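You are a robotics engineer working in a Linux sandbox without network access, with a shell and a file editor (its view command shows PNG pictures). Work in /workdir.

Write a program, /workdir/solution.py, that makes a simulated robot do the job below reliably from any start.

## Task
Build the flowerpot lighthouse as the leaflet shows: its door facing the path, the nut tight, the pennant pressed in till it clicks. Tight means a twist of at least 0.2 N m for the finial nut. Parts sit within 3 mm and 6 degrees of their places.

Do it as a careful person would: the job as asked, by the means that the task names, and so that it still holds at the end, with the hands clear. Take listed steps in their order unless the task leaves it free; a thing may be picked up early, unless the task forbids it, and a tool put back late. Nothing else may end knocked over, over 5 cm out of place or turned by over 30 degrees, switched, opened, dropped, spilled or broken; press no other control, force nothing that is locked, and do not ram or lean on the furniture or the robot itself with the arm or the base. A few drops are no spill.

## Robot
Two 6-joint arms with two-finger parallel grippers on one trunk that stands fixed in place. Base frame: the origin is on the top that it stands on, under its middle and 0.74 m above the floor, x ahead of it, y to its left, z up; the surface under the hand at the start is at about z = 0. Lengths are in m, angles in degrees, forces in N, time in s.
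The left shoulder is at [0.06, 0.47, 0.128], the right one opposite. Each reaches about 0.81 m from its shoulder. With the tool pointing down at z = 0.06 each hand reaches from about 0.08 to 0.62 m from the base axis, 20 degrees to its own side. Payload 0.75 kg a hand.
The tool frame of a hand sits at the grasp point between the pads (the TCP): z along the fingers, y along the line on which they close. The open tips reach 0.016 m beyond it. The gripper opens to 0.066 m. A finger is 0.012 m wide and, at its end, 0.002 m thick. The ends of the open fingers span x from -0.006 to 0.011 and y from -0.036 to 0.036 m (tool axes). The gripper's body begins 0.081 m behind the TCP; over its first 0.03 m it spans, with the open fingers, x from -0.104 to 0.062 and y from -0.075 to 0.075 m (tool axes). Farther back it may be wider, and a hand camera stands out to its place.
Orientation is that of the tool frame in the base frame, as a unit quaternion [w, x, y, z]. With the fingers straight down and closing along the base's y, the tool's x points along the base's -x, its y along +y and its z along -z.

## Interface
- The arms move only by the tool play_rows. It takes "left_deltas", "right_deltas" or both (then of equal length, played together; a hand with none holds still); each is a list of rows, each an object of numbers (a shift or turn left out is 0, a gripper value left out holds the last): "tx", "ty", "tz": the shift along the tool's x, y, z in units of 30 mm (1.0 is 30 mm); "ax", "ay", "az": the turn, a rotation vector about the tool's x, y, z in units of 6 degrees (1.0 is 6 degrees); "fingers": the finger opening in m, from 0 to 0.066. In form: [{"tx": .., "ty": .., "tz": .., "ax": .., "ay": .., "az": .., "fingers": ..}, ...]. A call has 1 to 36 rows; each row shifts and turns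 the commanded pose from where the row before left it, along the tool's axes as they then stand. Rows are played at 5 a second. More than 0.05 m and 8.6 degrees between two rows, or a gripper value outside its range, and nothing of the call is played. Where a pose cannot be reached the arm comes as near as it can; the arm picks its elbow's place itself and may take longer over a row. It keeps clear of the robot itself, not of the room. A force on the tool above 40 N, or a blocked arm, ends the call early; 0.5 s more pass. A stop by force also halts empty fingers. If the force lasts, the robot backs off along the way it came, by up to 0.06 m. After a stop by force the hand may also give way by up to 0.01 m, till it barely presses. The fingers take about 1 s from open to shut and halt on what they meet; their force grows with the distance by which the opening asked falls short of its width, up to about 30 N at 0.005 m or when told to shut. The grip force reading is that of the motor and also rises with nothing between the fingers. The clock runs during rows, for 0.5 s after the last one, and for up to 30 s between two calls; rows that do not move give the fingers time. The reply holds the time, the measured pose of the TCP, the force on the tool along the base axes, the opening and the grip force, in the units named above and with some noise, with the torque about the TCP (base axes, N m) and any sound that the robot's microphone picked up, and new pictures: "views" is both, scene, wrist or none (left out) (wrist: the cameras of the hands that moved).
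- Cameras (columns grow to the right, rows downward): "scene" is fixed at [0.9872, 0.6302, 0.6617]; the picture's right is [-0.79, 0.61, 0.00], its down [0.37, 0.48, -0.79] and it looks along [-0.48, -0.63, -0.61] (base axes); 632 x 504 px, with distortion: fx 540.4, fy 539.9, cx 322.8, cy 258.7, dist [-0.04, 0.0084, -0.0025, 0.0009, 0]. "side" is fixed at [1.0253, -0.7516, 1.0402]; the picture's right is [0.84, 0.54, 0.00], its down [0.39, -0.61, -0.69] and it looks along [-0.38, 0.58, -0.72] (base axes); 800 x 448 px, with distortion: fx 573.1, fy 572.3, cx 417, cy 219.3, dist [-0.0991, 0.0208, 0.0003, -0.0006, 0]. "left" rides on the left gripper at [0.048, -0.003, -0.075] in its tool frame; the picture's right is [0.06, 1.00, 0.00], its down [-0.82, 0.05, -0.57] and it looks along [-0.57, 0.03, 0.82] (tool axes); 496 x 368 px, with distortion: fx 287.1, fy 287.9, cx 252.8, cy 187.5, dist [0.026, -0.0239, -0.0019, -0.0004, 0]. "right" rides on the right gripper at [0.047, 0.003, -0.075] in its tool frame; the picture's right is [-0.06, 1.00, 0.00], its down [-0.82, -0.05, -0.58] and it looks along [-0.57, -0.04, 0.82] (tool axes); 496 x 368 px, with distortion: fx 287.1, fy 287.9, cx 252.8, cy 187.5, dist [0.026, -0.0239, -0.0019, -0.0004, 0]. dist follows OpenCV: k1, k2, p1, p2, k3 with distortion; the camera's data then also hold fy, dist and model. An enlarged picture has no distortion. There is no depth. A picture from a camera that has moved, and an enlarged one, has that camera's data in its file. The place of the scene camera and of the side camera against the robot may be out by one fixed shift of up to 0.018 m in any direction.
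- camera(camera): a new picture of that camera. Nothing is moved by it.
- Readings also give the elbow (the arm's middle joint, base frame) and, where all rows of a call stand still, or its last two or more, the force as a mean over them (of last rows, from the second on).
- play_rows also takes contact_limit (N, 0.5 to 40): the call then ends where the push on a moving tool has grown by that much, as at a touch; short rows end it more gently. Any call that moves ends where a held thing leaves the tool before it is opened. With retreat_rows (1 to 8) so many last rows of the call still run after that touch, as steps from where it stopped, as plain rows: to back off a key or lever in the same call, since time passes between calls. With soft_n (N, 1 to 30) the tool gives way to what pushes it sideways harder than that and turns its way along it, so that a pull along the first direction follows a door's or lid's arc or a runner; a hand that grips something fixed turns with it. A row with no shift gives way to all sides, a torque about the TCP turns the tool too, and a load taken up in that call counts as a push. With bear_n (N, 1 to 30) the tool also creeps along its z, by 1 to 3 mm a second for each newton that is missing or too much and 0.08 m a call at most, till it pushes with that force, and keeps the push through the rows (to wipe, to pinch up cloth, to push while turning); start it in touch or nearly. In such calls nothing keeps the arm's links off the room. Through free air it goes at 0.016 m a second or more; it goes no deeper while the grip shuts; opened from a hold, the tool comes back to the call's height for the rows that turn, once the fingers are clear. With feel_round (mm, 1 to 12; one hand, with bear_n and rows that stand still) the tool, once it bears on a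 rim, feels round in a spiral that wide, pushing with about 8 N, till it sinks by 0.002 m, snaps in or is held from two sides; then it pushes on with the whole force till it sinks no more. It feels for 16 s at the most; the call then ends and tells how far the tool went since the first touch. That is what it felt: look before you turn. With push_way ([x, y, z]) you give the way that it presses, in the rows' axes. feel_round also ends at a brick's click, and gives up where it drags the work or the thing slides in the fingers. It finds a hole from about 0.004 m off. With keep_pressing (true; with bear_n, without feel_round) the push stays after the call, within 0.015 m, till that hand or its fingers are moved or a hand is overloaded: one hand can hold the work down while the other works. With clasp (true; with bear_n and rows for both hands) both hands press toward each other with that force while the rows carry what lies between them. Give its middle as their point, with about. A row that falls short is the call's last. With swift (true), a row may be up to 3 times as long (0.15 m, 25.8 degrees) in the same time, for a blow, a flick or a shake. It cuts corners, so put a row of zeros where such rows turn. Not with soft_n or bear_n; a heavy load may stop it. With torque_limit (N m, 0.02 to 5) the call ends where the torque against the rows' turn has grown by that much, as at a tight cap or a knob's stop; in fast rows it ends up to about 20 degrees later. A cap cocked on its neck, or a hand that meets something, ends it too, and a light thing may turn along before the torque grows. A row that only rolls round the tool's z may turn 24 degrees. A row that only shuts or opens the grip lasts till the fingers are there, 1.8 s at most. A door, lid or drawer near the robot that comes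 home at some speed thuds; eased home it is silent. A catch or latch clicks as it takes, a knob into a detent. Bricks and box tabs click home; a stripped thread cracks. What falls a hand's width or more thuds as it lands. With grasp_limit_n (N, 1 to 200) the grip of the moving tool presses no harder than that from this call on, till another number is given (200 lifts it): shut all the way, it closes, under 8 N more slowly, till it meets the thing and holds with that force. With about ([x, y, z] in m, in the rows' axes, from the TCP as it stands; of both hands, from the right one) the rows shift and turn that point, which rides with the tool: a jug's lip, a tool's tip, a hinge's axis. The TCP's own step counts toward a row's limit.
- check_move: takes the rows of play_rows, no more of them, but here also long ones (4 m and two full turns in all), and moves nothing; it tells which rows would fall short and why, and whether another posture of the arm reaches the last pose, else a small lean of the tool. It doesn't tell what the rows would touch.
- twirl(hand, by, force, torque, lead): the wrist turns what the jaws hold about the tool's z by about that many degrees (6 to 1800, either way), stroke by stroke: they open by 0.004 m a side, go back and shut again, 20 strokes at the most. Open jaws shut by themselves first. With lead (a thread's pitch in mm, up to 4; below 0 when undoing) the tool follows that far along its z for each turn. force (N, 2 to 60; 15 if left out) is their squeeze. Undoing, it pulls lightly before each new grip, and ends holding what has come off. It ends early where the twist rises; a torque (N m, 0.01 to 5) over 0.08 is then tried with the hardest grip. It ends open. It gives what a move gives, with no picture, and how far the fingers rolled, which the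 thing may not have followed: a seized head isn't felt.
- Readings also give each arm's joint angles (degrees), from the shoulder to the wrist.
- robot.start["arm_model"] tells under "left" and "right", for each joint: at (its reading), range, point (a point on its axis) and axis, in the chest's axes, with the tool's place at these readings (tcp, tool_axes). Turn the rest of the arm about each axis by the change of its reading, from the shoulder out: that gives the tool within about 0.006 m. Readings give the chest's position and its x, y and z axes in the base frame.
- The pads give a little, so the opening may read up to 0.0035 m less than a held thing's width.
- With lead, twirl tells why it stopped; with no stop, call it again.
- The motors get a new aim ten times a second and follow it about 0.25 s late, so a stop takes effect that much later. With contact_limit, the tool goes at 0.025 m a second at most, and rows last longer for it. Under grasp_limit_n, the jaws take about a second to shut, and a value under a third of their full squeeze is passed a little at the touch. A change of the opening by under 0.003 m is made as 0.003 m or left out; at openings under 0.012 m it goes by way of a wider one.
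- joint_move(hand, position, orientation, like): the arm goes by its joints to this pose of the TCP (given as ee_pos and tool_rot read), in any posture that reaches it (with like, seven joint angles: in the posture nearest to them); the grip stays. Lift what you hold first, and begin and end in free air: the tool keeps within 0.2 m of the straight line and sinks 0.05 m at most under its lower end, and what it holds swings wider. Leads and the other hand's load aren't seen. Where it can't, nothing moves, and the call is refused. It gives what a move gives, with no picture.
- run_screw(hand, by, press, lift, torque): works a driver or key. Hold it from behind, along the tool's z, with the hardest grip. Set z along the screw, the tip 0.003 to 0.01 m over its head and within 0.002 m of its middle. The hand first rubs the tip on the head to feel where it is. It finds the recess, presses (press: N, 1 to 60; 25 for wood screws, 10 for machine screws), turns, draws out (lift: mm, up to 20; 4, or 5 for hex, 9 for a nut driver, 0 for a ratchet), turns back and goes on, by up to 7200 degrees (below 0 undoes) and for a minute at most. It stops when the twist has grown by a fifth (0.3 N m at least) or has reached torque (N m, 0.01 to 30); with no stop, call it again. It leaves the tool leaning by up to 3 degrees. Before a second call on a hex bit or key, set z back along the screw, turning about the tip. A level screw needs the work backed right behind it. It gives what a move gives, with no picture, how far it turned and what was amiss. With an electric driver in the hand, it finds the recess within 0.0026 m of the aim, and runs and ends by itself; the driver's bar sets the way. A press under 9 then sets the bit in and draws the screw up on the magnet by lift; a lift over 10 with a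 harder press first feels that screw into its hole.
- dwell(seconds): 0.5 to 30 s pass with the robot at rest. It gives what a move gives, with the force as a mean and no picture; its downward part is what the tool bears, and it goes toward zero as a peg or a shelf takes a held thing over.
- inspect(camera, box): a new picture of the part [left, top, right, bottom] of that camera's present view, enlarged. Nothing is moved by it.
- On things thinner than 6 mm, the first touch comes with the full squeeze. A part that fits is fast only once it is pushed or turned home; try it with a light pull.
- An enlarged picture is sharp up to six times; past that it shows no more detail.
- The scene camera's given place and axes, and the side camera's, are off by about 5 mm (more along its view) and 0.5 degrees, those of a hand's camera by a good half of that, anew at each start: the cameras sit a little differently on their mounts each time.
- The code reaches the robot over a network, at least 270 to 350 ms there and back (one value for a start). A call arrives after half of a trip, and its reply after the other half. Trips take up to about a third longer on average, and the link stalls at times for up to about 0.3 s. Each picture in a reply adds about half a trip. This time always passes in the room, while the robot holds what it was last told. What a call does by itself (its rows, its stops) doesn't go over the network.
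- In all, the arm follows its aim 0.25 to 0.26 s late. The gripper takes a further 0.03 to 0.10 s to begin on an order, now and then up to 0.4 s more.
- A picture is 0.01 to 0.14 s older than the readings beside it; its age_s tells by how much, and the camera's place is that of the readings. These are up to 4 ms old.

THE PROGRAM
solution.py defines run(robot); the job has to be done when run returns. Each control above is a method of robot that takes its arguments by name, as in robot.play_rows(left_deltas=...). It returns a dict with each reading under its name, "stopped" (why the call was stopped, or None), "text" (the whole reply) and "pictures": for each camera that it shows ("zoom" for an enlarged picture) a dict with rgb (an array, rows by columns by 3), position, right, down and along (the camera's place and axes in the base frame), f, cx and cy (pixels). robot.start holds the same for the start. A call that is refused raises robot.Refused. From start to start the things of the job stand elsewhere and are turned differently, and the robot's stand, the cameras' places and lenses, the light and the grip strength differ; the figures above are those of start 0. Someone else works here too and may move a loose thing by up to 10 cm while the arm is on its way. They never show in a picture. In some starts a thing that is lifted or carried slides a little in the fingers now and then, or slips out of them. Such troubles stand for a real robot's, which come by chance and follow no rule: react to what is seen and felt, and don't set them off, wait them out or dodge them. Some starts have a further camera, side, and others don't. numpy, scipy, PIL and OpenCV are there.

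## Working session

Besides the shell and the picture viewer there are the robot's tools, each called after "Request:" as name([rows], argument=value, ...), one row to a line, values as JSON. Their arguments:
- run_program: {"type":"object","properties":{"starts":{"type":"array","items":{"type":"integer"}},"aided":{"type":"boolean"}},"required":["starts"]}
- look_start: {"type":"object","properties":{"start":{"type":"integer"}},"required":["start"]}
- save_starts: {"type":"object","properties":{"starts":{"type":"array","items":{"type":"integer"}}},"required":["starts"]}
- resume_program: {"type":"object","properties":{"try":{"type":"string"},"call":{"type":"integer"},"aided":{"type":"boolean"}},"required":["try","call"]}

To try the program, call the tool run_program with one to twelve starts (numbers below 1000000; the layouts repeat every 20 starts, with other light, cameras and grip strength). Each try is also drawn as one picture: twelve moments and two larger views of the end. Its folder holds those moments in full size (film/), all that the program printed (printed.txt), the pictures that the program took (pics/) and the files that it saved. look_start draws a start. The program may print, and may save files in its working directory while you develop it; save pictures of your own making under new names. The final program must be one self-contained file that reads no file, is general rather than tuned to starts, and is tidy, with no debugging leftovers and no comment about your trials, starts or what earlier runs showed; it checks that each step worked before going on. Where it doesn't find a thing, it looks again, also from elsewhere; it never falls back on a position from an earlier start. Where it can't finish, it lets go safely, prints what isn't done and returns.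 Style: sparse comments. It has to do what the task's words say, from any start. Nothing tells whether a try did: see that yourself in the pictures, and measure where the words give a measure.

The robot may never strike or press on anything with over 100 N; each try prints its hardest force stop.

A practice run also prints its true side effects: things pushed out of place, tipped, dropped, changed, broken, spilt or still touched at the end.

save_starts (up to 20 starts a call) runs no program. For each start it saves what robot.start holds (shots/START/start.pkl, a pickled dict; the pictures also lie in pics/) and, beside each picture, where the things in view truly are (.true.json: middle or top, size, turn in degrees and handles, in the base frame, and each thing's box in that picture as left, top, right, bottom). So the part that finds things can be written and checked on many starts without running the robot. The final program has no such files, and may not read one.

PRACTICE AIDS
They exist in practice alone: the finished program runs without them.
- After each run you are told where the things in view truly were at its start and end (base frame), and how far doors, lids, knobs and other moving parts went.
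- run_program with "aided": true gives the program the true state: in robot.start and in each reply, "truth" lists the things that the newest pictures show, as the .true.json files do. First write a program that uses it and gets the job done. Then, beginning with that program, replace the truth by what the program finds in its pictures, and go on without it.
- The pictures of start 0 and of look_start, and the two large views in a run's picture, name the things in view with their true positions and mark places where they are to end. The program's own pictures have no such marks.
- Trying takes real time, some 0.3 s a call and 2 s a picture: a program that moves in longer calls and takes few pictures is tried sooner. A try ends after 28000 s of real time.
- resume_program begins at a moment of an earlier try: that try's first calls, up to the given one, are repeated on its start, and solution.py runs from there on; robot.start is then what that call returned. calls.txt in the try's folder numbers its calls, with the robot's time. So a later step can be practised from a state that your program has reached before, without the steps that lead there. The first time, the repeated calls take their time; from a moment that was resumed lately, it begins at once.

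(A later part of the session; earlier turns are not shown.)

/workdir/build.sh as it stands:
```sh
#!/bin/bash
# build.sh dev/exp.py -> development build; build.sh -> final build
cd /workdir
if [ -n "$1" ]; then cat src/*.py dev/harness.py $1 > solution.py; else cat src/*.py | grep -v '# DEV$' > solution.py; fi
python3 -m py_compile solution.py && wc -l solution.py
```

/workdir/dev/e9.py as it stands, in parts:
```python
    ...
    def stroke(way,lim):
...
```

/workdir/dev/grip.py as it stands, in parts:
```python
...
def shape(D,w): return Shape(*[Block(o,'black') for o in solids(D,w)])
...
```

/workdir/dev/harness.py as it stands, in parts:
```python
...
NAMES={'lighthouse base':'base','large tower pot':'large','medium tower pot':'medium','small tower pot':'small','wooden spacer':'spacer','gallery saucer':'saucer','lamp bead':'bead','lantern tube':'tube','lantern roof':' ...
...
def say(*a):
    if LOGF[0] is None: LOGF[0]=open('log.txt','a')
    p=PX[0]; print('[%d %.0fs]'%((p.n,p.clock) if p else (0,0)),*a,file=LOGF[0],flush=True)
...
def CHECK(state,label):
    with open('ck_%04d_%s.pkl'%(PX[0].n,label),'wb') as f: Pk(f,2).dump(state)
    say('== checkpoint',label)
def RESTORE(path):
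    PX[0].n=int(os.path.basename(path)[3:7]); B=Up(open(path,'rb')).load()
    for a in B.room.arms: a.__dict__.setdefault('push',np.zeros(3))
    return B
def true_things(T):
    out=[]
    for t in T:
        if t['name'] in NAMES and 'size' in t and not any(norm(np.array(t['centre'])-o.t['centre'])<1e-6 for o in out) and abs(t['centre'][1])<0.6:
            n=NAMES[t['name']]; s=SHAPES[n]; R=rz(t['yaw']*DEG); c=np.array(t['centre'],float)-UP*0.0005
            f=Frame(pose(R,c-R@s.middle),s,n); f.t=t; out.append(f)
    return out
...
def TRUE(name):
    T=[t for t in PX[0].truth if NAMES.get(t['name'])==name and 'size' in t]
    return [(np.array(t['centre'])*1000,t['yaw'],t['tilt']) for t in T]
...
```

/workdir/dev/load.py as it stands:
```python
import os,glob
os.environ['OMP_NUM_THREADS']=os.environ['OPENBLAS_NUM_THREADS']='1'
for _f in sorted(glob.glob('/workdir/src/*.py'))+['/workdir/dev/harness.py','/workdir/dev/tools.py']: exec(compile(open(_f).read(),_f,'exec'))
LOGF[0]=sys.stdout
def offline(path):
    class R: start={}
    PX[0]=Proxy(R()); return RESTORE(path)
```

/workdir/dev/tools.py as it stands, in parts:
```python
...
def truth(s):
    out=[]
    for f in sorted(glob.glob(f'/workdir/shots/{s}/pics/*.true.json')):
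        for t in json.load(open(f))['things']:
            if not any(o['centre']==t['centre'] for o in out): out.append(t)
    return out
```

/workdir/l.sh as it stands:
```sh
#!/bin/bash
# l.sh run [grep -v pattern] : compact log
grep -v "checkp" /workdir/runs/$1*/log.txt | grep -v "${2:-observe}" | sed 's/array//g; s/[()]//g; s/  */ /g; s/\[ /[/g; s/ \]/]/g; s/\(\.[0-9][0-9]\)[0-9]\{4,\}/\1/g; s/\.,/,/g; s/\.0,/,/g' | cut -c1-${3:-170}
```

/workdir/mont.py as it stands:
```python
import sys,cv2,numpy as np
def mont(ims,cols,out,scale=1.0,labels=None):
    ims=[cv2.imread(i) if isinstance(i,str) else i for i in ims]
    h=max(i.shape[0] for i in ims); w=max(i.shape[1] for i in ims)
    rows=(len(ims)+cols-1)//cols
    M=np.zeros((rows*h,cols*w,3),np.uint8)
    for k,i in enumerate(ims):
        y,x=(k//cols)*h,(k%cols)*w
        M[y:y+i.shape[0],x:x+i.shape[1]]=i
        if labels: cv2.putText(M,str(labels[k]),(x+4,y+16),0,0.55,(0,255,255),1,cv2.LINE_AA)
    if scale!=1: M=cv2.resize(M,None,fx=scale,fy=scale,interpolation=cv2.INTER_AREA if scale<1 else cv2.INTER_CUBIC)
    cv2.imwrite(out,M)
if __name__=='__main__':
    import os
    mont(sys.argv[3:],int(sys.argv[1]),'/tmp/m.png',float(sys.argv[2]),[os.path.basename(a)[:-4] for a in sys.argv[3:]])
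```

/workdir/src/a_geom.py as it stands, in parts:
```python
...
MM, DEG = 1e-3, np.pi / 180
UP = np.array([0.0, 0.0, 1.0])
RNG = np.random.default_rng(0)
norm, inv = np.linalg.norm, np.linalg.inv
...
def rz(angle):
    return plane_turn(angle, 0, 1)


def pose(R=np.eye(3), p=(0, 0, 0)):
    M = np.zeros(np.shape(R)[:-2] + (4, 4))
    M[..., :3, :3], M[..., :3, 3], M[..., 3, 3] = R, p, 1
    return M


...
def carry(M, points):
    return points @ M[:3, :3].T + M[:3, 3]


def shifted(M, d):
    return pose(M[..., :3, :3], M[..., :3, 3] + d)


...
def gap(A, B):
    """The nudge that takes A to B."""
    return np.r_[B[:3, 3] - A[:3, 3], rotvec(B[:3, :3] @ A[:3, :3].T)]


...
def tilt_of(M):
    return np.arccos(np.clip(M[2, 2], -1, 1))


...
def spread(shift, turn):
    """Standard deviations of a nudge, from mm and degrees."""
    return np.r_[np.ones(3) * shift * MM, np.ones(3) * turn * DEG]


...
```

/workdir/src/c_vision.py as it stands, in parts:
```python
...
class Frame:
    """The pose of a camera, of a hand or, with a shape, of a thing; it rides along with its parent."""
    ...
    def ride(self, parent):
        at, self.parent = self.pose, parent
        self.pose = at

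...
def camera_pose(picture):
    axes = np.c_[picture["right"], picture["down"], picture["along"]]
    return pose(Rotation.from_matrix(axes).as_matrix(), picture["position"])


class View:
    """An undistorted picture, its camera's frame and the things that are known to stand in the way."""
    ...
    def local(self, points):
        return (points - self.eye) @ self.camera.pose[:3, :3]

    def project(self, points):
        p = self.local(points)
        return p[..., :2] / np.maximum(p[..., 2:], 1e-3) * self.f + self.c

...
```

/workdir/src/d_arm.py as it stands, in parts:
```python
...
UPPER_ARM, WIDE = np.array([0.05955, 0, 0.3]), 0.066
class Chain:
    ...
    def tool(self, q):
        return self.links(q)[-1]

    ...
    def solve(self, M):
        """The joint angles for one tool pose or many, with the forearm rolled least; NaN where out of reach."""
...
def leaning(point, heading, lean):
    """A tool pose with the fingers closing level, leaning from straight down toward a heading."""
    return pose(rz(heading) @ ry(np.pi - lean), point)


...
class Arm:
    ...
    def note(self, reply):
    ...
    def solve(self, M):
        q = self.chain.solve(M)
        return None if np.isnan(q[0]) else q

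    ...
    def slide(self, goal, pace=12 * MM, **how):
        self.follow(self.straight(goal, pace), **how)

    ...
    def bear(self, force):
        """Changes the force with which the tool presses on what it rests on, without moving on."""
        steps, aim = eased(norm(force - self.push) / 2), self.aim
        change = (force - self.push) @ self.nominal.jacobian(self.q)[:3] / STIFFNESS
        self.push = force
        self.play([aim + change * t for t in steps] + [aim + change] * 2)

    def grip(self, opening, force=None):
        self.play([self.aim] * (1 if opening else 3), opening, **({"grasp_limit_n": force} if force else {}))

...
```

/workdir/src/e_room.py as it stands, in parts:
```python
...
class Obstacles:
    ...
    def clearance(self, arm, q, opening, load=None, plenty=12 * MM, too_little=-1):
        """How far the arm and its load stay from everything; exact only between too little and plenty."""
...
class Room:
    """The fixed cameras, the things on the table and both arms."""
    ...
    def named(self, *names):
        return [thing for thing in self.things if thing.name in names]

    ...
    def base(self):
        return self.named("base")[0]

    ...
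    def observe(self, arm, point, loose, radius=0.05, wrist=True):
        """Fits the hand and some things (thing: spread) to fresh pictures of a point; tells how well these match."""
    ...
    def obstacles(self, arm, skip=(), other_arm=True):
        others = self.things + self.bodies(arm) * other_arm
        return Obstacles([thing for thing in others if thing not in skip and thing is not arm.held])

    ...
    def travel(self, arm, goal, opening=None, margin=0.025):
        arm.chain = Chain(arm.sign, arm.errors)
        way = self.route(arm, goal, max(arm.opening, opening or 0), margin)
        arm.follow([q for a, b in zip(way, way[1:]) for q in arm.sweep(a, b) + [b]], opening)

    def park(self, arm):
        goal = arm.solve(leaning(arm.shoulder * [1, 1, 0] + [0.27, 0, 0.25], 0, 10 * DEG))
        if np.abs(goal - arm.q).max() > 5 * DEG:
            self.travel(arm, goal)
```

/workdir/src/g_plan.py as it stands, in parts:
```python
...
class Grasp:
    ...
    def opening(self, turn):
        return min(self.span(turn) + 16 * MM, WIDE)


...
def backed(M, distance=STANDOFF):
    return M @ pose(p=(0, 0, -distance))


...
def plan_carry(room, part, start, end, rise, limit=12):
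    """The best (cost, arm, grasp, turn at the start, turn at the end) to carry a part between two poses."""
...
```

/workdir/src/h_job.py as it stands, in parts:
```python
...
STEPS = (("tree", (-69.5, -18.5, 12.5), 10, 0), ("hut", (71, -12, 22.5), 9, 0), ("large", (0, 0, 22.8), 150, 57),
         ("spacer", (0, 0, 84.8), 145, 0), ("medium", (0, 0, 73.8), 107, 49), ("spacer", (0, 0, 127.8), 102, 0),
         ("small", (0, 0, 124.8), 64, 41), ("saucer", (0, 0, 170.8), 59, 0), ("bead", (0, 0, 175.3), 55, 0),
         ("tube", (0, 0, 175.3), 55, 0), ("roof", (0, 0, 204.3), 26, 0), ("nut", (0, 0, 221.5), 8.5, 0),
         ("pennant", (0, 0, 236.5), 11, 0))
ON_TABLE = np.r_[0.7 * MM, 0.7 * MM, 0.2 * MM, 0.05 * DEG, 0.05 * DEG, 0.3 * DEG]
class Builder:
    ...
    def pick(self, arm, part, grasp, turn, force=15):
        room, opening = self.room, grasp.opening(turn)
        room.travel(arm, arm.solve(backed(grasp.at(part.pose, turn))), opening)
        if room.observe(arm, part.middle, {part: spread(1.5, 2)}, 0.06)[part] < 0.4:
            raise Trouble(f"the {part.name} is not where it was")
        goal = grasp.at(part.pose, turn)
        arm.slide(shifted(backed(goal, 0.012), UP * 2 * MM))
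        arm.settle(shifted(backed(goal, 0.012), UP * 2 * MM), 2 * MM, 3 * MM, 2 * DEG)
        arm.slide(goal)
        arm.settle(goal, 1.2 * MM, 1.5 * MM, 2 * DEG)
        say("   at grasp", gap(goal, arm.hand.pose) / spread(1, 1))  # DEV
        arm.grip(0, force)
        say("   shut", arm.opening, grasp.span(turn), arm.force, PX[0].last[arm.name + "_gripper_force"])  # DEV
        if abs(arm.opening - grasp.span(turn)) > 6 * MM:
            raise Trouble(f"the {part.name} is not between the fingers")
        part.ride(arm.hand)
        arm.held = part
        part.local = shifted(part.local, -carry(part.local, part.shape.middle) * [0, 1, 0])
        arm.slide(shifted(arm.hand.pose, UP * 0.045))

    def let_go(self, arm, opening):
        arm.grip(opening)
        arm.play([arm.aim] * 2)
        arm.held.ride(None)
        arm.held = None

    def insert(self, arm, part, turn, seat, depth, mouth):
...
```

```bash
cd /workdir
cat > dev/e11.py <<'EOF'
def dev_main(robot):
    B=RESTORE('/workdir/runs/022_start0/ck_0724_n14.pkl'); room=B.room; arm,other=room.arms; nut=room.named('nut')[0]; base=room.base
    arm.grip(0.04); arm.slide(backed(arm.hand.pose))
    other.bear(np.zeros(3)); other.slide(shifted(backed(other.hand.pose,0.03),UP*0.02)); room.park(other)
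    name,seat,depth,mouth=STEPS[-1]; seat=np.array(seat)*MM; depth*=MM; part=room.named(name)[0]
    cost,arm,g,a,b=plan_carry(room,part,part.pose,room.base.pose@pose(p=seat),depth+0.02,40)
    say('plan',name,round(cost,2),arm.name,round(g.lean/DEG),g.flip,round(a/DEG),round(b/DEG)); B.pick(arm,part,g,a,200); opening=g.opening(a)
    B.insert(arm,part,b-a,seat,depth,0); CHECK(B,'pennant_on')
    for f in (3,6,9,12,16,20,25):
        arm.bear(-UP*f); r=robot.last; z=arm.hand.pose[:3,3]/MM; robot.camera(camera='scene')
        say('press',f,z,arm.force,r['left_mean force'],arm.opening,TRUE('pennant'),TRUE('base'),[l for l in r['text'].split('\n') if not l.startswith(('left','right','chest','clock'))],[k for k in r if not k.startswith(('left','right','chest'))])
        if 'click' in r['text']: break
    arm.bear(np.zeros(3)); B.let_go(arm,opening); arm.slide(backed(arm.hand.pose))
    room.observe(arm,part.middle,{part:spread(1,2),room.base:ON_TABLE},0.05,False); part.ride(room.base)
    say('placed',name,part.local[:3,3]/MM,tilt_of(part.local)/DEG,TRUE(name),TRUE('base'))
    room.park(arm)
    # what a stop does in free air
    for a in room.arms: a.note(robot.last)
    p0=[a.hand.pose for a in room.arms]
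    r=robot.play_rows(left_deltas=[{'ty':0.5}]*3+[{'ty':-0.5}]*3+[{'tx':0.5}]*3+[{'tx':-0.5}]*3,contact_limit=0.5)
    for k in range(2):
        for a in room.arms: a.note(r)
        say('stop test',r['stopped'],[gap(p,a.hand.pose)/spread(1,1) for p,a in zip(p0,room.arms)]); r=robot.play_rows(left_deltas=[{}]*5,right_deltas=[{}]*5)
EOF
./build.sh dev/e11.py
```

```text
1416 solution.py
```

Request:
resume_program(try="022_start0", call=724, aided=true)

```text
start 0: the program ran to its end; ended at 1673 s after 56 calls; force stops 0; side effects: light pennant on the floor; picture: runs/027_start0/film.png
truly, at the start (base frame, m): lighthouse base middle [0.569, -0.017, 0.116], turned -70.0 degrees; large tower pot middle [0.428, -0.25, 0.04], turned 90.0 degrees; medium tower pot middle [0.531, -0.262, 0.036], turned 8.0 degrees; small tower pot middle [0.548, -0.362, 0.032], turned -71.0 degrees; wooden spacer middle [0.616, -0.378, 0.028], turned 159.0 degrees; wooden spacer middle [0.632, -0.295, 0.028], turned 141.0 degrees; gallery saucer middle [0.371, 0.213, 0.016], turned 2.0 degrees; lamp bead middle [0.32, 0.311, 0.011], turned -57.0 degrees; lantern tube middle [0.51, 0.137, 0.021], turned 67.0 degrees; lantern roof middle [0.441, 0.399, 0.015], turned 105.0 degrees; toy hut middle [0.624, 0.353, 0.029], turned 61.0 degrees; toy tree middle [0.559, 0.32, 0.04], turned 108.0 degrees; finial nut middle [0.655, 0.174, 0.017], turned -60.0 degrees; blue pennant middle [0.529, 0.393, 0.013], turned 47.0 degrees; leaflet middle [0.2, -0.083, 0.133], turned 98.0 degrees; ware board middle [0.503, -0.305, 0.005], turned 90.0 degrees
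truly, at the end (base frame, m): lighthouse base middle [0.483, -0.039, 0.116], turned -33.0 degrees; large tower pot middle [0.484, -0.039, 0.055], turned 15.0 degrees; medium tower pot middle [0.483, -0.039, 0.102], turned -76.0 degrees; small tower pot middle [0.483, -0.039, 0.149], turned 62.0 degrees; gallery saucer middle [0.483, -0.039, 0.179], turned -18.0 degrees; lamp bead middle [0.483, -0.039, 0.188], turned 21.0 degrees; lantern tube middle [0.483, -0.04, 0.193], turned 65.0 degrees; lantern roof middle [0.483, -0.039, 0.213], turned -47.0 degrees; toy hut middle [0.622, 0.352, 0.029], turned 62.0 degrees; toy tree middle [0.415, -0.015, 0.043], turned 68.0 degrees; finial nut middle [0.483, -0.039, 0.236], turned -15.0 degrees; blue pennant middle [0.77, -0.501, -0.736], turned 88.0 degrees; tea towel middle [0.317, 0.554, 0.018], its own corners [[0.324, 0.54, 0.001], [0.37, 0.646, 0.005], [0.362, 0.639, 0.014], [0.209, 0.478, 0.001]], 30% lying open; ware board middle [0.503, -0.305, 0.005], turned 90.0 degrees; ware board middle [0.498, 0.268, 0.012], turned 90.0 degrees; leaflet middle [0.2, -0.083, 0.133], turned 98.0 degrees
cpu 8.157978649
```

```bash
cd /workdir; ./l.sh 027 'xxxx' 400; ls runs/027*/dbg
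```

```text
[729 1574s] plan pennant 0.82 left 90 0 290 340
[733 1580s] observe left {'pennant': 0.75} moved [0.3 0.3 -1. 0.2 -0.5 -0.3]
[742 1601s] at grasp [1.3 1.1 2.9 -0.2 -1.1 0.1]
[743 1603s] shut 0.0116 0.01 [-0.6 0.1 6.2] 30.3
[748 1612s] observe left {'pennant': 0.28, 'base': 0.0} moved [0.6 -0.6 0.5 0.7 -0.1 0.1]
[748 1612s] seen [-0.3 -1.1 17.3] 2.50 [[501, -32, 291.], 21, 4]
[753 1621s] observe left {'pennant': 0.3, 'base': 0.0} moved [-0.2 -0.2 -0. -0.2 0.3 -0.1]
[753 1621s] seen [-0.5 0.2 3.2] 1.51 [[503, -30, 277.], 21, 4]
[754 1627s] lowered [-0.3 -0.2 -1.5] [0.3 1. 3.6]
[756 1627s] observe left {'pennant': 0.35, 'base': 0.0} moved [0.3 -0.2 0.2 -0.3 0.2 0.]
[756 1627s] seen [-0.5 -0.8 -1.2] 1.41 [[502, -30, 273.], 21, 2]
[758 1632s] press 3 [485. -26.3 268.] [2.5 -1.9 7.3] [2.36, -2.01, 7.48] 0.0116 [[502, -30, 273.], 21, 2] [[483, -39, 116.], -33, 0] [] ['stopped', 'text', 'clock', 'truth', 'pictures']
[760 1634s] press 6 [484.7 -26.5 268.] [0.4 -0.8 10.9] [1.21, -0.47, 10.83] 0.0116 [[502, -30, 273.], 21, 1] [[483, -39, 116.], -33, 0] [] ['stopped', 'text', 'clock', 'truth', 'pictures']
[762 1637s] press 9 [484.7 -26.2 268.3] [1.7 -1.6 15.3] [1.75, -1.81, 14.86] 0.0116 [[501, -30, 273.], 22, 1] [[483, -39, 116.], -33, 0] [] ['stopped', 'text', 'clock', 'truth', 'pictures']
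[764 1640s] press 12 [484.5 -26.3 268.2] [2.8 -1.7 17.4] [1.77, -1.72, 18.33] 0.0116 [[501, -30, 273.], 22, 1] [[483, -39, 116.], -33, 0] [] ['stopped', 'text', 'clock', 'truth', 'pictures']
[766 1642s] press 16 [484.2 -26.4 264.3] [-0.4 -0.3 19.9] [0.48, -0.13, 19.53] 0.0116 [[501, -29, 273.], 24, 1] [[483, -39, 116.], -33, 0] [] ['stopped', 'text', 'clock', 'truth', 'pictures']
[768 1645s] press 20 [484.1 -26.2 259.8] [1.7 -1.1 25.1] [0.83, -1.42, 23.83] 0.0116 [[501, -29, 273.], 24, 1] [[483, -39, 116.], -33, 0] [] ['stopped', 'text', 'clock', 'truth', 'pictures']
[770 1648s] press 25 [483.6 -25.9 259.8] [-1.4 1.4 29.6] [0.53, -1.15, 31.03] 0.0116 [[501, -29, 273.], 24, 1] [[483, -39, 116.], -33, 0] [] ['stopped', 'text', 'clock', 'truth', 'pictures']
[773 1656s] !! ['heard: thud'] None
[776 1659s] observe left {'pennant': 0.15, 'base': 0.0} moved [-0.1 -0.1 -0.5 0.5 -0.1 0.1]
[776 1659s] placed pennant [-0.3 -0.7 236.4] 2.80 [[770, -501, -736.], 88, 90] [[483, -39, 116.], -33, 0]
[778 1670s] !! [] stopped in row 3 left hand: the force on the tool changed by as much as was asked; the commanded pose now lies on the row's line, as far along as the tool got
[778 1670s] stop test stopped in row 3 left hand: the force on the tool changed by as much as was asked; the commanded pose now lies on the row's line, as far along as the tool got [[-0.8, 23.6, -0.1, 0. , -0.1, 0.1], [0, 0, 0, 0, 0, 0.]]
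[779 1671s] stop test None [[-0.8, 23.6, -0.1, 0. , -0.1, 0.1], [0, 0, 0, 0, 0, 0.]]
0733_observe.jpg
0748_observe.jpg
0753_observe.jpg
0756_observe.jpg
0776_observe.jpg
```

```bash
cd /workdir; python3 mont.py 1 0.8 runs/027*/dbg/0733* runs/027*/dbg/0748* runs/027*/dbg/0756*
```

```text
(no output)
```

View /tmp/m.png

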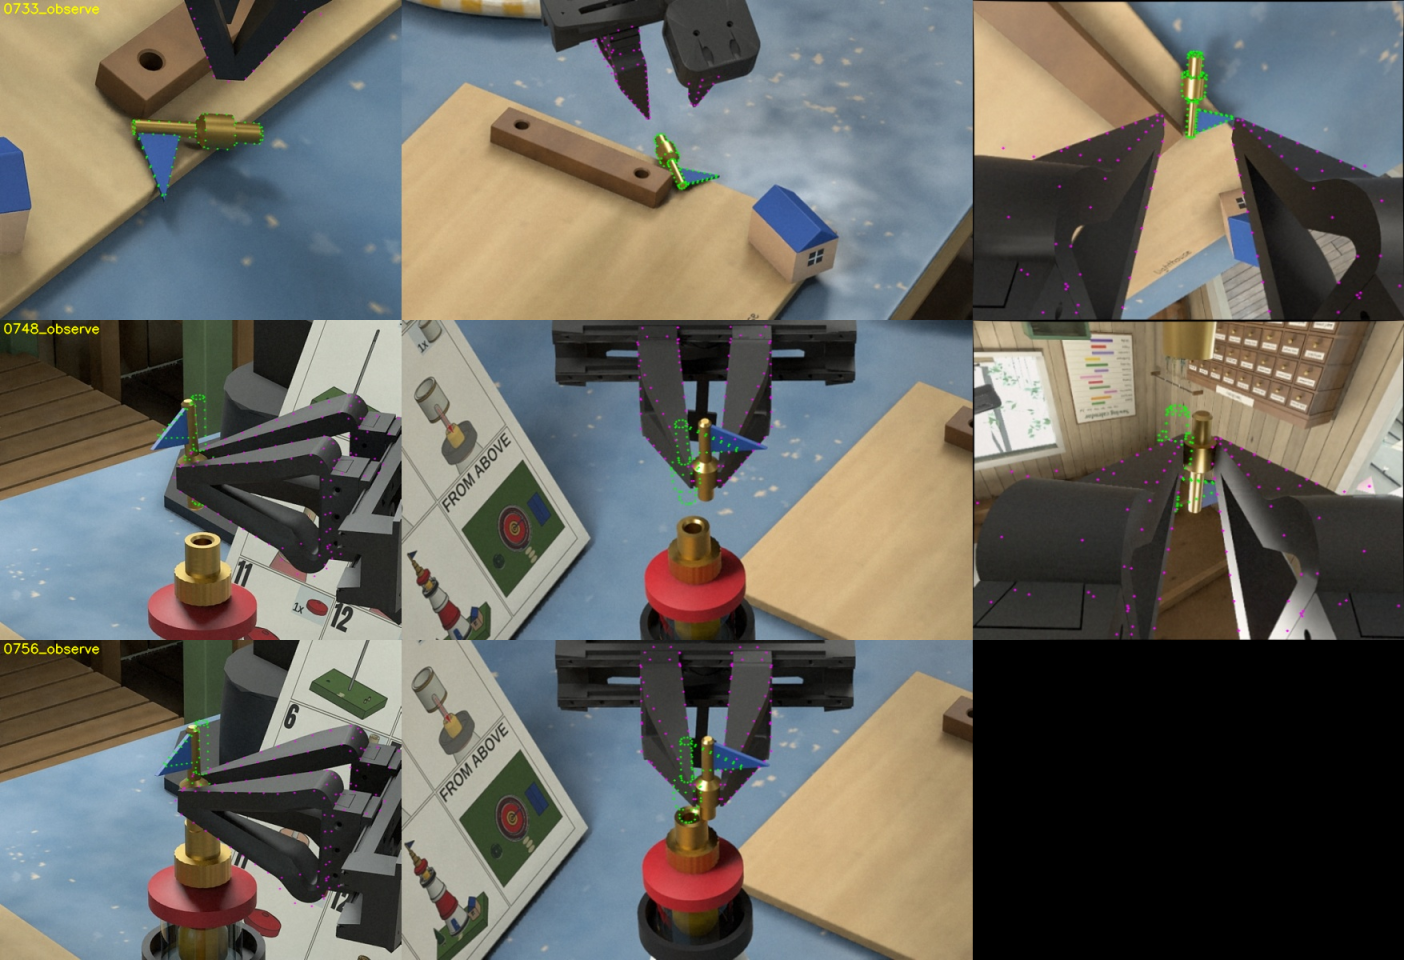

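```bash
cd /workdir; sed -i 's/part.local = shifted(part.local, -carry(part.local, part.shape.middle) \* \[0, 1, 0\])/part.local = shifted(part.local, -carry(part.local, part.shape.middle * UP) * [0, 1, 0])/' src/h_job.py; python3 - <<'EOF'
s=open('/workdir/dev/e11.py').read()
s=s[:s.index("    # what a stop")].replace("(3,6,9,12,16,20,25)","(2,4,6,8,10,12,14,16)")
open('/workdir/dev/e11.py','w').write(s)
EOF
./build.sh dev/e11.py
```

```text
1409 solution.py
```

Request:
resume_program(try="022_start0", call=724, aided=true)

```text
start 0: the program ran to its end; ended at 1669 s after 57 calls; force stops 0; side effects: none; picture: runs/028_start0/film.png
truly, at the start (base frame, m): lighthouse base middle [0.569, -0.017, 0.116], turned -70.0 degrees; large tower pot middle [0.428, -0.25, 0.04], turned 90.0 degrees; medium tower pot middle [0.531, -0.262, 0.036], turned 8.0 degrees; small tower pot middle [0.548, -0.362, 0.032], turned -71.0 degrees; wooden spacer middle [0.616, -0.378, 0.028], turned 159.0 degrees; wooden spacer middle [0.632, -0.295, 0.028], turned 141.0 degrees; gallery saucer middle [0.371, 0.213, 0.016], turned 2.0 degrees; lamp bead middle [0.32, 0.311, 0.011], turned -57.0 degrees; lantern tube middle [0.51, 0.137, 0.021], turned 67.0 degrees; lantern roof middle [0.441, 0.399, 0.015], turned 105.0 degrees; toy hut middle [0.624, 0.353, 0.029], turned 61.0 degrees; toy tree middle [0.559, 0.32, 0.04], turned 108.0 degrees; finial nut middle [0.655, 0.174, 0.017], turned -60.0 degrees; blue pennant middle [0.529, 0.393, 0.013], turned 47.0 degrees; leaflet middle [0.2, -0.083, 0.133], turned 98.0 degrees; ware board middle [0.503, -0.305, 0.005], turned 90.0 degrees
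truly, at the end (base frame, m): lighthouse base middle [0.484, -0.038, 0.116], turned -34.0 degrees; large tower pot middle [0.485, -0.039, 0.055], turned 15.0 degrees; medium tower pot middle [0.484, -0.039, 0.102], turned -77.0 degrees; small tower pot middle [0.484, -0.039, 0.149], turned 62.0 degrees; gallery saucer middle [0.484, -0.039, 0.179], turned -19.0 degrees; lamp bead middle [0.484, -0.039, 0.188], turned 20.0 degrees; lantern tube middle [0.484, -0.039, 0.193], turned 64.0 degrees; lantern roof middle [0.484, -0.039, 0.213], turned -47.0 degrees; toy hut middle [0.62, 0.352, 0.029], turned 62.0 degrees; toy tree middle [0.416, -0.014, 0.043], turned 67.0 degrees; finial nut middle [0.484, -0.038, 0.236], turned -16.0 degrees; blue pennant middle [0.495, -0.033, 0.262], turned 26.0 degrees; tea towel middle [0.317, 0.554, 0.018], its own corners [[0.324, 0.54, 0.001], [0.37, 0.646, 0.005], [0.362, 0.639, 0.014], [0.209, 0.478, 0.001]], 30% lying open; ware board middle [0.503, -0.305, 0.005], turned 90.0 degrees; ware board middle [0.497, 0.267, 0.012], turned 91.0 degrees; leaflet middle [0.2, -0.083, 0.133], turned 98.0 degrees
cpu 6.83058142
```

```bash
cd /workdir; ./l.sh 028 'xxxx' 300; ls runs/028*/dbg
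```

```text
[729 1574s] plan pennant 0.82 left 90 0 290 340
[733 1580s] observe left {'pennant': 0.75} moved [0.5 0.3 -1.1 0.2 -0.5 -0.4]
[742 1600s] at grasp [0.6 1.3 2.1 -0.3 -1.3 0.1]
[743 1602s] shut 0.0116 0.01 [1.1 -0.2 4.5] 29.8
[748 1612s] observe left {'pennant': 0.64, 'base': 0.0} moved [0.7 -0.8 0.5 0.2 0.4 -0.1]
[748 1612s] seen [-0.1 -4.2 20.2] 1.75 [[492, -38, 293.], 26, 3]
[755 1624s] observe left {'pennant': 0.71, 'base': 0.0} moved [-0. 0. 0.4 0.3 -0.2 -0.1]
[755 1624s] seen [-0.4 0.1 3.9] 0.08 [[493, -34, 277.], 26, 1]
[756 1629s] lowered [0.4 0.2 -1.8] [-0.2 1.4 2.8]
[758 1629s] observe left {'pennant': 0.74, 'base': 0.0} moved [0.1 -0.1 -0.4 0. -0. 0.]
[758 1629s] seen [0.3 0.2 -2.2] 0.11 [[494, -34, 271.], 26, 0]
[760 1634s] press 2 [477.4 -31.1 266.8] [0.6 -0.2 5.1] [0.6, -0.14, 4.5] 0.0116 [[494, -34, 271.], 26, 0] [[483, -39, 116.], -33, 0] [] ['stopped', 'text', 'clock', 'truth', 'pictures']
[762 1636s] press 4 [477.3 -31.1 266.6] [-0.7 1.9 6.6] [-1.01, 1.47, 7.13] 0.0116 [[494, -34, 271.], 26, 1] [[483, -39, 116.], -33, 0] [] ['stopped', 'text', 'clock', 'truth', 'pictures']
[764 1638s] press 6 [477.5 -31.3 259.3] [-2. 2.7 7.3] [-2.51, 2.96, 7.11] 0.0116 [[494, -35, 263.], 26, 3] [[483, -39, 116.], -33, 0] [] ['stopped', 'text', 'clock', 'truth', 'pictures']
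[766 1641s] press 8 [477.5 -31.3 259.] [0. 0.5 9.] [-0.3, 1.11, 9.76] 0.0116 [[494, -34, 263.], 26, 3] [[483, -39, 116.], -33, 0] [] ['stopped', 'text', 'clock', 'truth', 'pictures']
[768 1643s] press 10 [477.3 -31.1 258.9] [-1.3 1.3 11.9] [-0.73, 0.86, 11.99] 0.0116 [[494, -34, 263.], 26, 3] [[483, -39, 116.], -33, 0] [] ['stopped', 'text', 'clock', 'truth', 'pictures']
[770 1646s] press 12 [477.1 -31.2 258.8] [-0.3 -0.7 14.1] [-0.67, 0.17, 13.9] 0.0116 [[494, -34, 263.], 26, 3] [[483, -39, 116.], -33, 0] [] ['stopped', 'text', 'clock', 'truth', 'pictures']
[771 1648s] !! ['heard: snap'] None
[772 1648s] press 14 [477. -30.9 258.4] [0.4 -0.4 15.7] [1.29, -1.4, 15.95] 0.0116 [[494, -34, 263.], 26, 2] [[483, -39, 116.], -33, 0] ['heard: snap'] ['stopped', 'text', 'clock', 'heard', 'truth', 'pictures']
[774 1650s] press 16 [477. -30.9 258.4] [-0.7 -1.6 19.5] [-0.44, 0.11, 19.56] 0.0116 [[494, -34, 263.], 26, 2] [[483, -39, 116.], -33, 0] [] ['stopped', 'text', 'clock', 'truth', 'pictures']
[780 1660s] observe left {'pennant': 0.79, 'base': 0.0} moved [0.1 0.1 -0.6 0.3 -0.1 0.1]
[780 1660s] placed pennant [-0.9 0.7 236.5] 0.60 [[495, -33, 262.], 26, 0] [[484, -38, 116.], -34, 0]
0733_observe.jpg
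0748_observe.jpg
0755_observe.jpg
0758_observe.jpg
0780_observe.jpg
```

```bash
cd /workdir
df -h . | tail -1; du -sh runs shots; ls runs/028_start0/pics | head; ls runs/014_start0/pics | wc -l; ls runs/014_start0/pics | head -8; cat runs/028_start0/pics/*zoom*.json | head -c 900; echo; python3 - <<'EOF'
exec(open('/workdir/dev/load.py').read())
import pickle
for s in range(20):
    T=truth(s); st=pickle.load(open(f'shots/{s}/start.pkl','rb'))
    print(s,[ (n,np.round(st['pictures'][n]['position'],2).tolist(),st['pictures'][n]['rgb'].shape[:2],int(st['pictures'][n]['f'])) for n in ('scene','side')],[(NAMES[t['name']],int(t['tilt'])) for t in T if t['name'] in NAMES and t.get('tilt',0)>1], sorted({t['name'] for t in T if t['name'] not in NAMES}-{'leaflet','tea towel'}))
EOF
```

```text
/dev/vda        252G  2.4G   79G   3% /
800M	runs
182M	shots
804_zoom.json
804_zoom.png
805_zoom.json
805_zoom.png
806_left.json
806_left.png
819_zoom.json
819_zoom.png
820_zoom.json
820_zoom.png
74
000_left.json
000_left.png
000_right.json
000_right.png
000_scene.json
000_scene.png
000_side.json
000_side.png
{"position": [0.9872, 0.6302, 0.6617], "right": [-0.7948, 0.6068, 0.0], "down": [0.3688, 0.483, -0.7942], "along": [-0.4819, -0.6312, -0.6077], "f": 3159.3, "cx": -599.5, "cy": -642.9, "age_s": 0.1}{"position": [1.0253, -0.7516, 1.0402], "right": [0.8398, 0.5429, 0.0], "down": [0.392, -0.6062, -0.692], "along": [-0.3757, 0.5811, -0.7219], "f": 3374.9, "cx": -25.2, "cy": 609.0, "age_s": 0.085}{"position": [0.9872, 0.6302, 0.6617], "right": [-0.7948, 0.6068, 0.0], "down": [0.3688, 0.483, -0.7942], "along": [-0.4819, -0.6312, -0.6077], "f": 3211.7, "cx": 338.9, "cy": 1042.8, "age_s": 0.067}{"position": [1.0253, -0.7516, 1.0402], "right": [0.8398, 0.5429, 0.0], "down": [0.392, -0.6062,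 -0.692], "along": [-0.3757, 0.5811, -0.7219], "f": 3390.8, "cx": 617.3, "cy": 586.0, "age_s": 0.062}{"position": [0.9872, 0.6302, 0.6617], "right": [-0.7948, 0.6068, 0.0], "down": [0.3688, 0.483, -0.7942], "al
0 [('scene', [0.99, 0.63, 0.66], (504, 632), 540), ('side', [1.03, -0.75, 1.04], (448, 800), 573)] [('tube', 19), ('roof', 27), ('nut', 23), ('pennant', 92)] []
1 [('scene', [1.0, 0.58, 1.3], (504, 632), 656), ('side', [1.05, -0.75, 0.87], (448, 800), 573)] [('pennant', 90)] []
2 [('scene', [0.89, -0.52, 0.86], (504, 632), 468), ('side', [0.93, 0.52, 0.86], (448, 800), 487)] [('spacer', 90), ('saucer', 16), ('tube', 17), ('pennant', 90)] []
3 [('scene', [0.81, -0.57, 1.0], (504, 632), 479), ('side', [0.98, 1.21, 0.95], (448, 800), 573)] [('small', 18), ('spacer', 90), ('saucer', 13), ('tube', 20), ('hut', 89), ('pennant', 78)] []
4 [('scene', [1.0, 0.81, 1.0], (504, 632), 656), ('side', [1.07, -0.62, 0.78], (448, 800), 496)] [('bead', 90), ('tube', 20), ('hut', 14), ('pennant', 90)] []
5 [('scene', [1.32, 0.79, 0.93], (504, 632), 656), ('side', [0.96, -0.75, 0.9], (448, 800), 573)] [('small', 17), ('roof', 23), ('nut', 90), ('pennant', 114)] []
6 [('scene', [1.06, 0.69, 0.63], (504, 632), 493), ('side', [1.04, -0.69, 0.63], (448, 800), 548)] [('small', 14), ('saucer', 12), ('roof', 26), ('pennant', 90)] []
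7 [('scene', [0.98, -0.77, 0.62], (504, 632), 602), ('side', [0.8, 0.7, 0.62], (448, 800), 523)] [('tube', 23), ('tree', 106), ('nut', 107), ('pennant', 90)] []
8 [('scene', [0.79, 0.67, 0.66], (504, 632), 579), ('side', [0.92, -0.67, 0.88], (448, 800), 465)] [('medium', 11), ('spacer', 90), ('saucer', 19), ('pennant', 90)] []
9 [('scene', [0.87, 0.56, 0.71], (504, 632), 550), ('side', [0.86, -0.84, 0.63], (448, 800), 511)] [('tube', 17), ('pennant', 90)] []
10 [('scene', [0.98, 0.54, 0.72], (504, 632), 601), ('side', [0.82, -0.56, 0.78], (448, 800), 429)] [('tube', 21), ('nut', 28), ('pennant', 90)] []
11 [('scene', [0.96, -0.7, 0.72], (504, 632), 538), ('side', [1.3, -1.2, 1.16], (448, 800), 573)] [('tube', 19), ('hut', 21), ('nut', 25), ('pennant', 90)] []
12 [('scene', [1.06, 0.62, 1.09], (504, 632), 600), ('side', [1.11, -0.88, 1.35], (448, 800), 573)] [('pennant', 79)] []
13 [('scene', [1.15, 0.96, 1.17], (504, 632), 656), ('side', [0.98, -0.53, 0.93], (448, 800), 413)] [('large', 10), ('tube', 21), ('hut', 15), ('pennant', 90)] []
14 [('scene', [0.83, 0.65, 0.68], (504, 632), 532), ('side', [0.86, -0.58, 0.88], (448, 800), 439)] [('small', 12), ('pennant', 90)] []
15 [('scene', [1.14, 0.48, 0.67], (504, 632), 516), ('side', [1.01, -1.09, 0.85], (448, 800), 573)] [('medium', 9), ('tube', 18), ('hut', 89), ('pennant', 90)] []
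16 [('scene', [0.78, -0.67, 0.8], (504, 632), 493), ('side', [0.95, -1.2, 1.3], (448, 800), 573)] [('pennant', 90)] []
17 [('scene', [0.86, -0.46, 0.89], (504, 632), 486), ('side', [0.78, 0.63, 0.89], (448, 800), 481)] [('large', 11), ('small', 12), ('tube', 16), ('pennant', 90)] []
18 [('scene', [0.79, -0.68, 0.8], (504, 632), 485), ('side', [0.93, 0.62, 0.8], (448, 800), 523)] [('spacer', 90), ('saucer', 12), ('tube', 27), ('nut', 107), ('pennant', 90)] []
19 [('scene', [0.93, 0.45, 0.83], (504, 632), 508), ('side', [0.95, -0.56, 0.89], (448, 800), 434)] [('nut', 23), ('pennant', 90)] []
```

```bash
cd /workdir; python3 - <<'EOF'
exec(open('/workdir/dev/load.py').read())
import pickle
ims=[]
for s in range(20):
    st=pickle.load(open(f'shots/{s}/start.pkl','rb'))
    best=max(('scene','side'),key=lambda n: st['pictures'][n]['position'][2])
    p=st['pictures'][best]; v=View(p,Frame(camera_pose(p)))
    X,Y=np.meshgrid(np.arange(0.05,0.85,0.0028),np.arange(-0.62,0.72,0.0028),indexing='ij')
    u=v.project(np.stack([X,Y,0*X+0.004],-1)).astype(np.float32)
    im=cv2.remap(v.rgb[:,:,::-1].copy(),u,None,cv2.INTER_LINEAR); g=np.clip(110/im.mean(),1,2.2); ims.append((255*(im/255.)**(1/g**0.8)).astype(np.uint8))
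mont(ims,4,'/tmp/m.png',1.0,list(range(20)))
EOF
```

```text
(no output)
```

View /tmp/m.png

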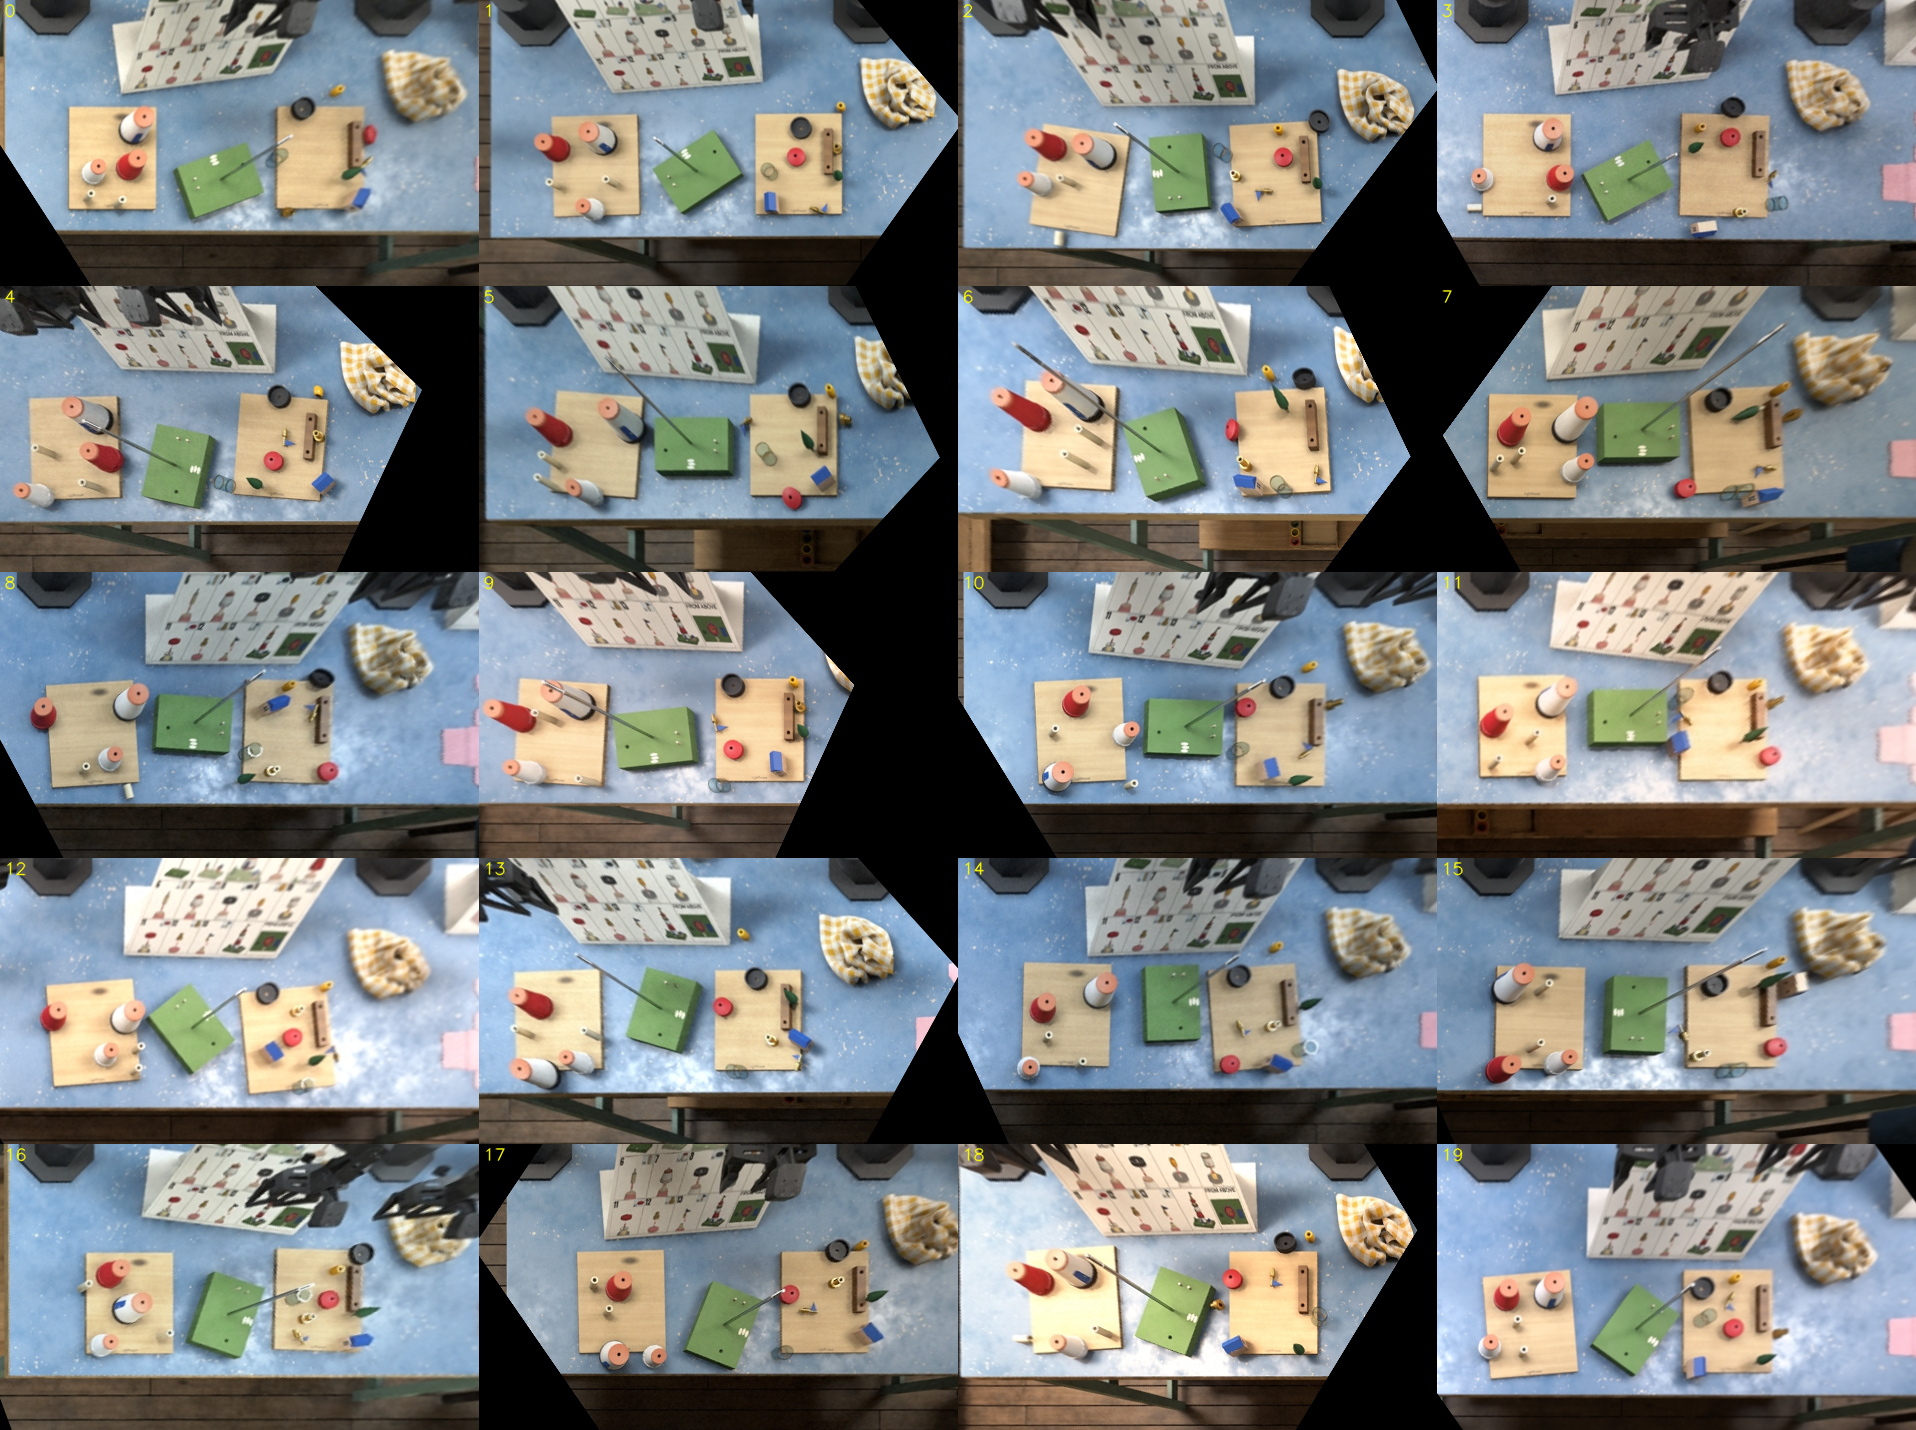

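```bash
cd /workdir; cat > dev/gather.py <<'EOF'
def tiles(robot,room,name):
    lens,camera=room.lenses[name],room.cameras[name]
    g=np.stack(np.meshgrid(np.arange(0.22,0.74,0.02),np.arange(-0.52,0.53,0.02),(0,0.06)),-1).reshape(-1,3)
    p=carry(inv(camera.pose),g); u=p[:,:2]/p[:,2:]; u=u*(1+lens['dist'][0]*(u*u).sum(1,keepdims=True))*lens['f']+(lens['cx'],lens['cy'])
    size=np.array(lens['rgb'].shape[1::-1]); u=u[((u>0)&(u<size)).all(1)]
    zoom=np.clip(np.median(p[:,2])/lens['f']/(0.6*MM),2,5); half=size/zoom/2
    lo,hi=u.min(0),u.max(0); n=np.ceil((hi-lo)/half/1.9).astype(int); out=[]
    for k in np.ndindex(*n):
        c=np.clip(lo+(np.array(k)+0.5)/n*(hi-lo),half,size-half)
        if (np.abs(u-c)<(hi-lo)/n/2).all(1).sum()>8:
            r=robot.inspect(camera=name,box=np.r_[c-half,c+half].round().astype(int).tolist()); out.append((r['pictures']['zoom'],r.get('truth')))
    return out
def dev_main(robot):
    room=Room(robot); D={'start':robot.start,'tiles':{n:tiles(robot,room,n) for n in room.cameras},'wrist':[]}
    T=list(robot.start['truth'])+[t for n in D['tiles'] for _,tr in D['tiles'][n] for t in tr or []]
    room.things=true_things(T)
    for a in room.arms: room.travel(a,a.solve(leaning(a.shoulder*[1,1,0]+[0.27,0,0.3],0,10*DEG)),WIDE)
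    for arm in room.arms:
        postures=[]
        while len(postures)<25:
            bearing=arm.sign*RNG.uniform(10,45)*DEG
            point=arm.shoulder*[1,1,0]+rz(bearing)@[RNG.uniform(0.3,0.48),0,RNG.uniform(0.17,0.3)]
            q=arm.solve(leaning(point,bearing+RNG.uniform(-0.6,0.6),RNG.uniform(0,30)*DEG))
            if q is not None and room.obstacles(arm).clearance(arm,q,WIDE,None,0.05)>0.045:
                seen=carry(inv(arm.chain.tool(q)@arm.mount),np.array([t.middle for t in room.landmarks]))
                postures.append((np.sum(norm(seen[:,:2]/[0.75,0.55],axis=1)<seen[:,2]),q))
        postures=[q for _,q in sorted(postures,key=lambda p:-p[0])[:15]]; known=[]
        for k in range(6):
            q=postures.pop(int(np.argmax([min([norm(q-k) for k in known],default=0) for q in postures]))); known.append(q)
            room.travel(arm,q,WIDE,0.04)
            for op in ((WIDE,0.024) if k<2 else (WIDE,)):
                if op<WIDE: arm.grip(op)
                r=robot.camera(camera=arm.name); z={n:robot.inspect(camera=n,box=[0,0,*room.lenses[n]['rgb'].shape[1::-1]])['pictures']['zoom'] for n in room.cameras} if k==0 and op==WIDE else None
                D['wrist'].append(dict(arm=arm.name,q=[a.q for a in room.arms],opening=[a.opening for a in room.arms],picture=r['pictures'][arm.name],fixed=z))
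        room.park(arm)
    pickle.dump(D,open('data.pkl','wb')); print({n:len(t) for n,t in D['tiles'].items()})
EOF
./build.sh dev/gather.py
```

```text
1429 solution.py
```

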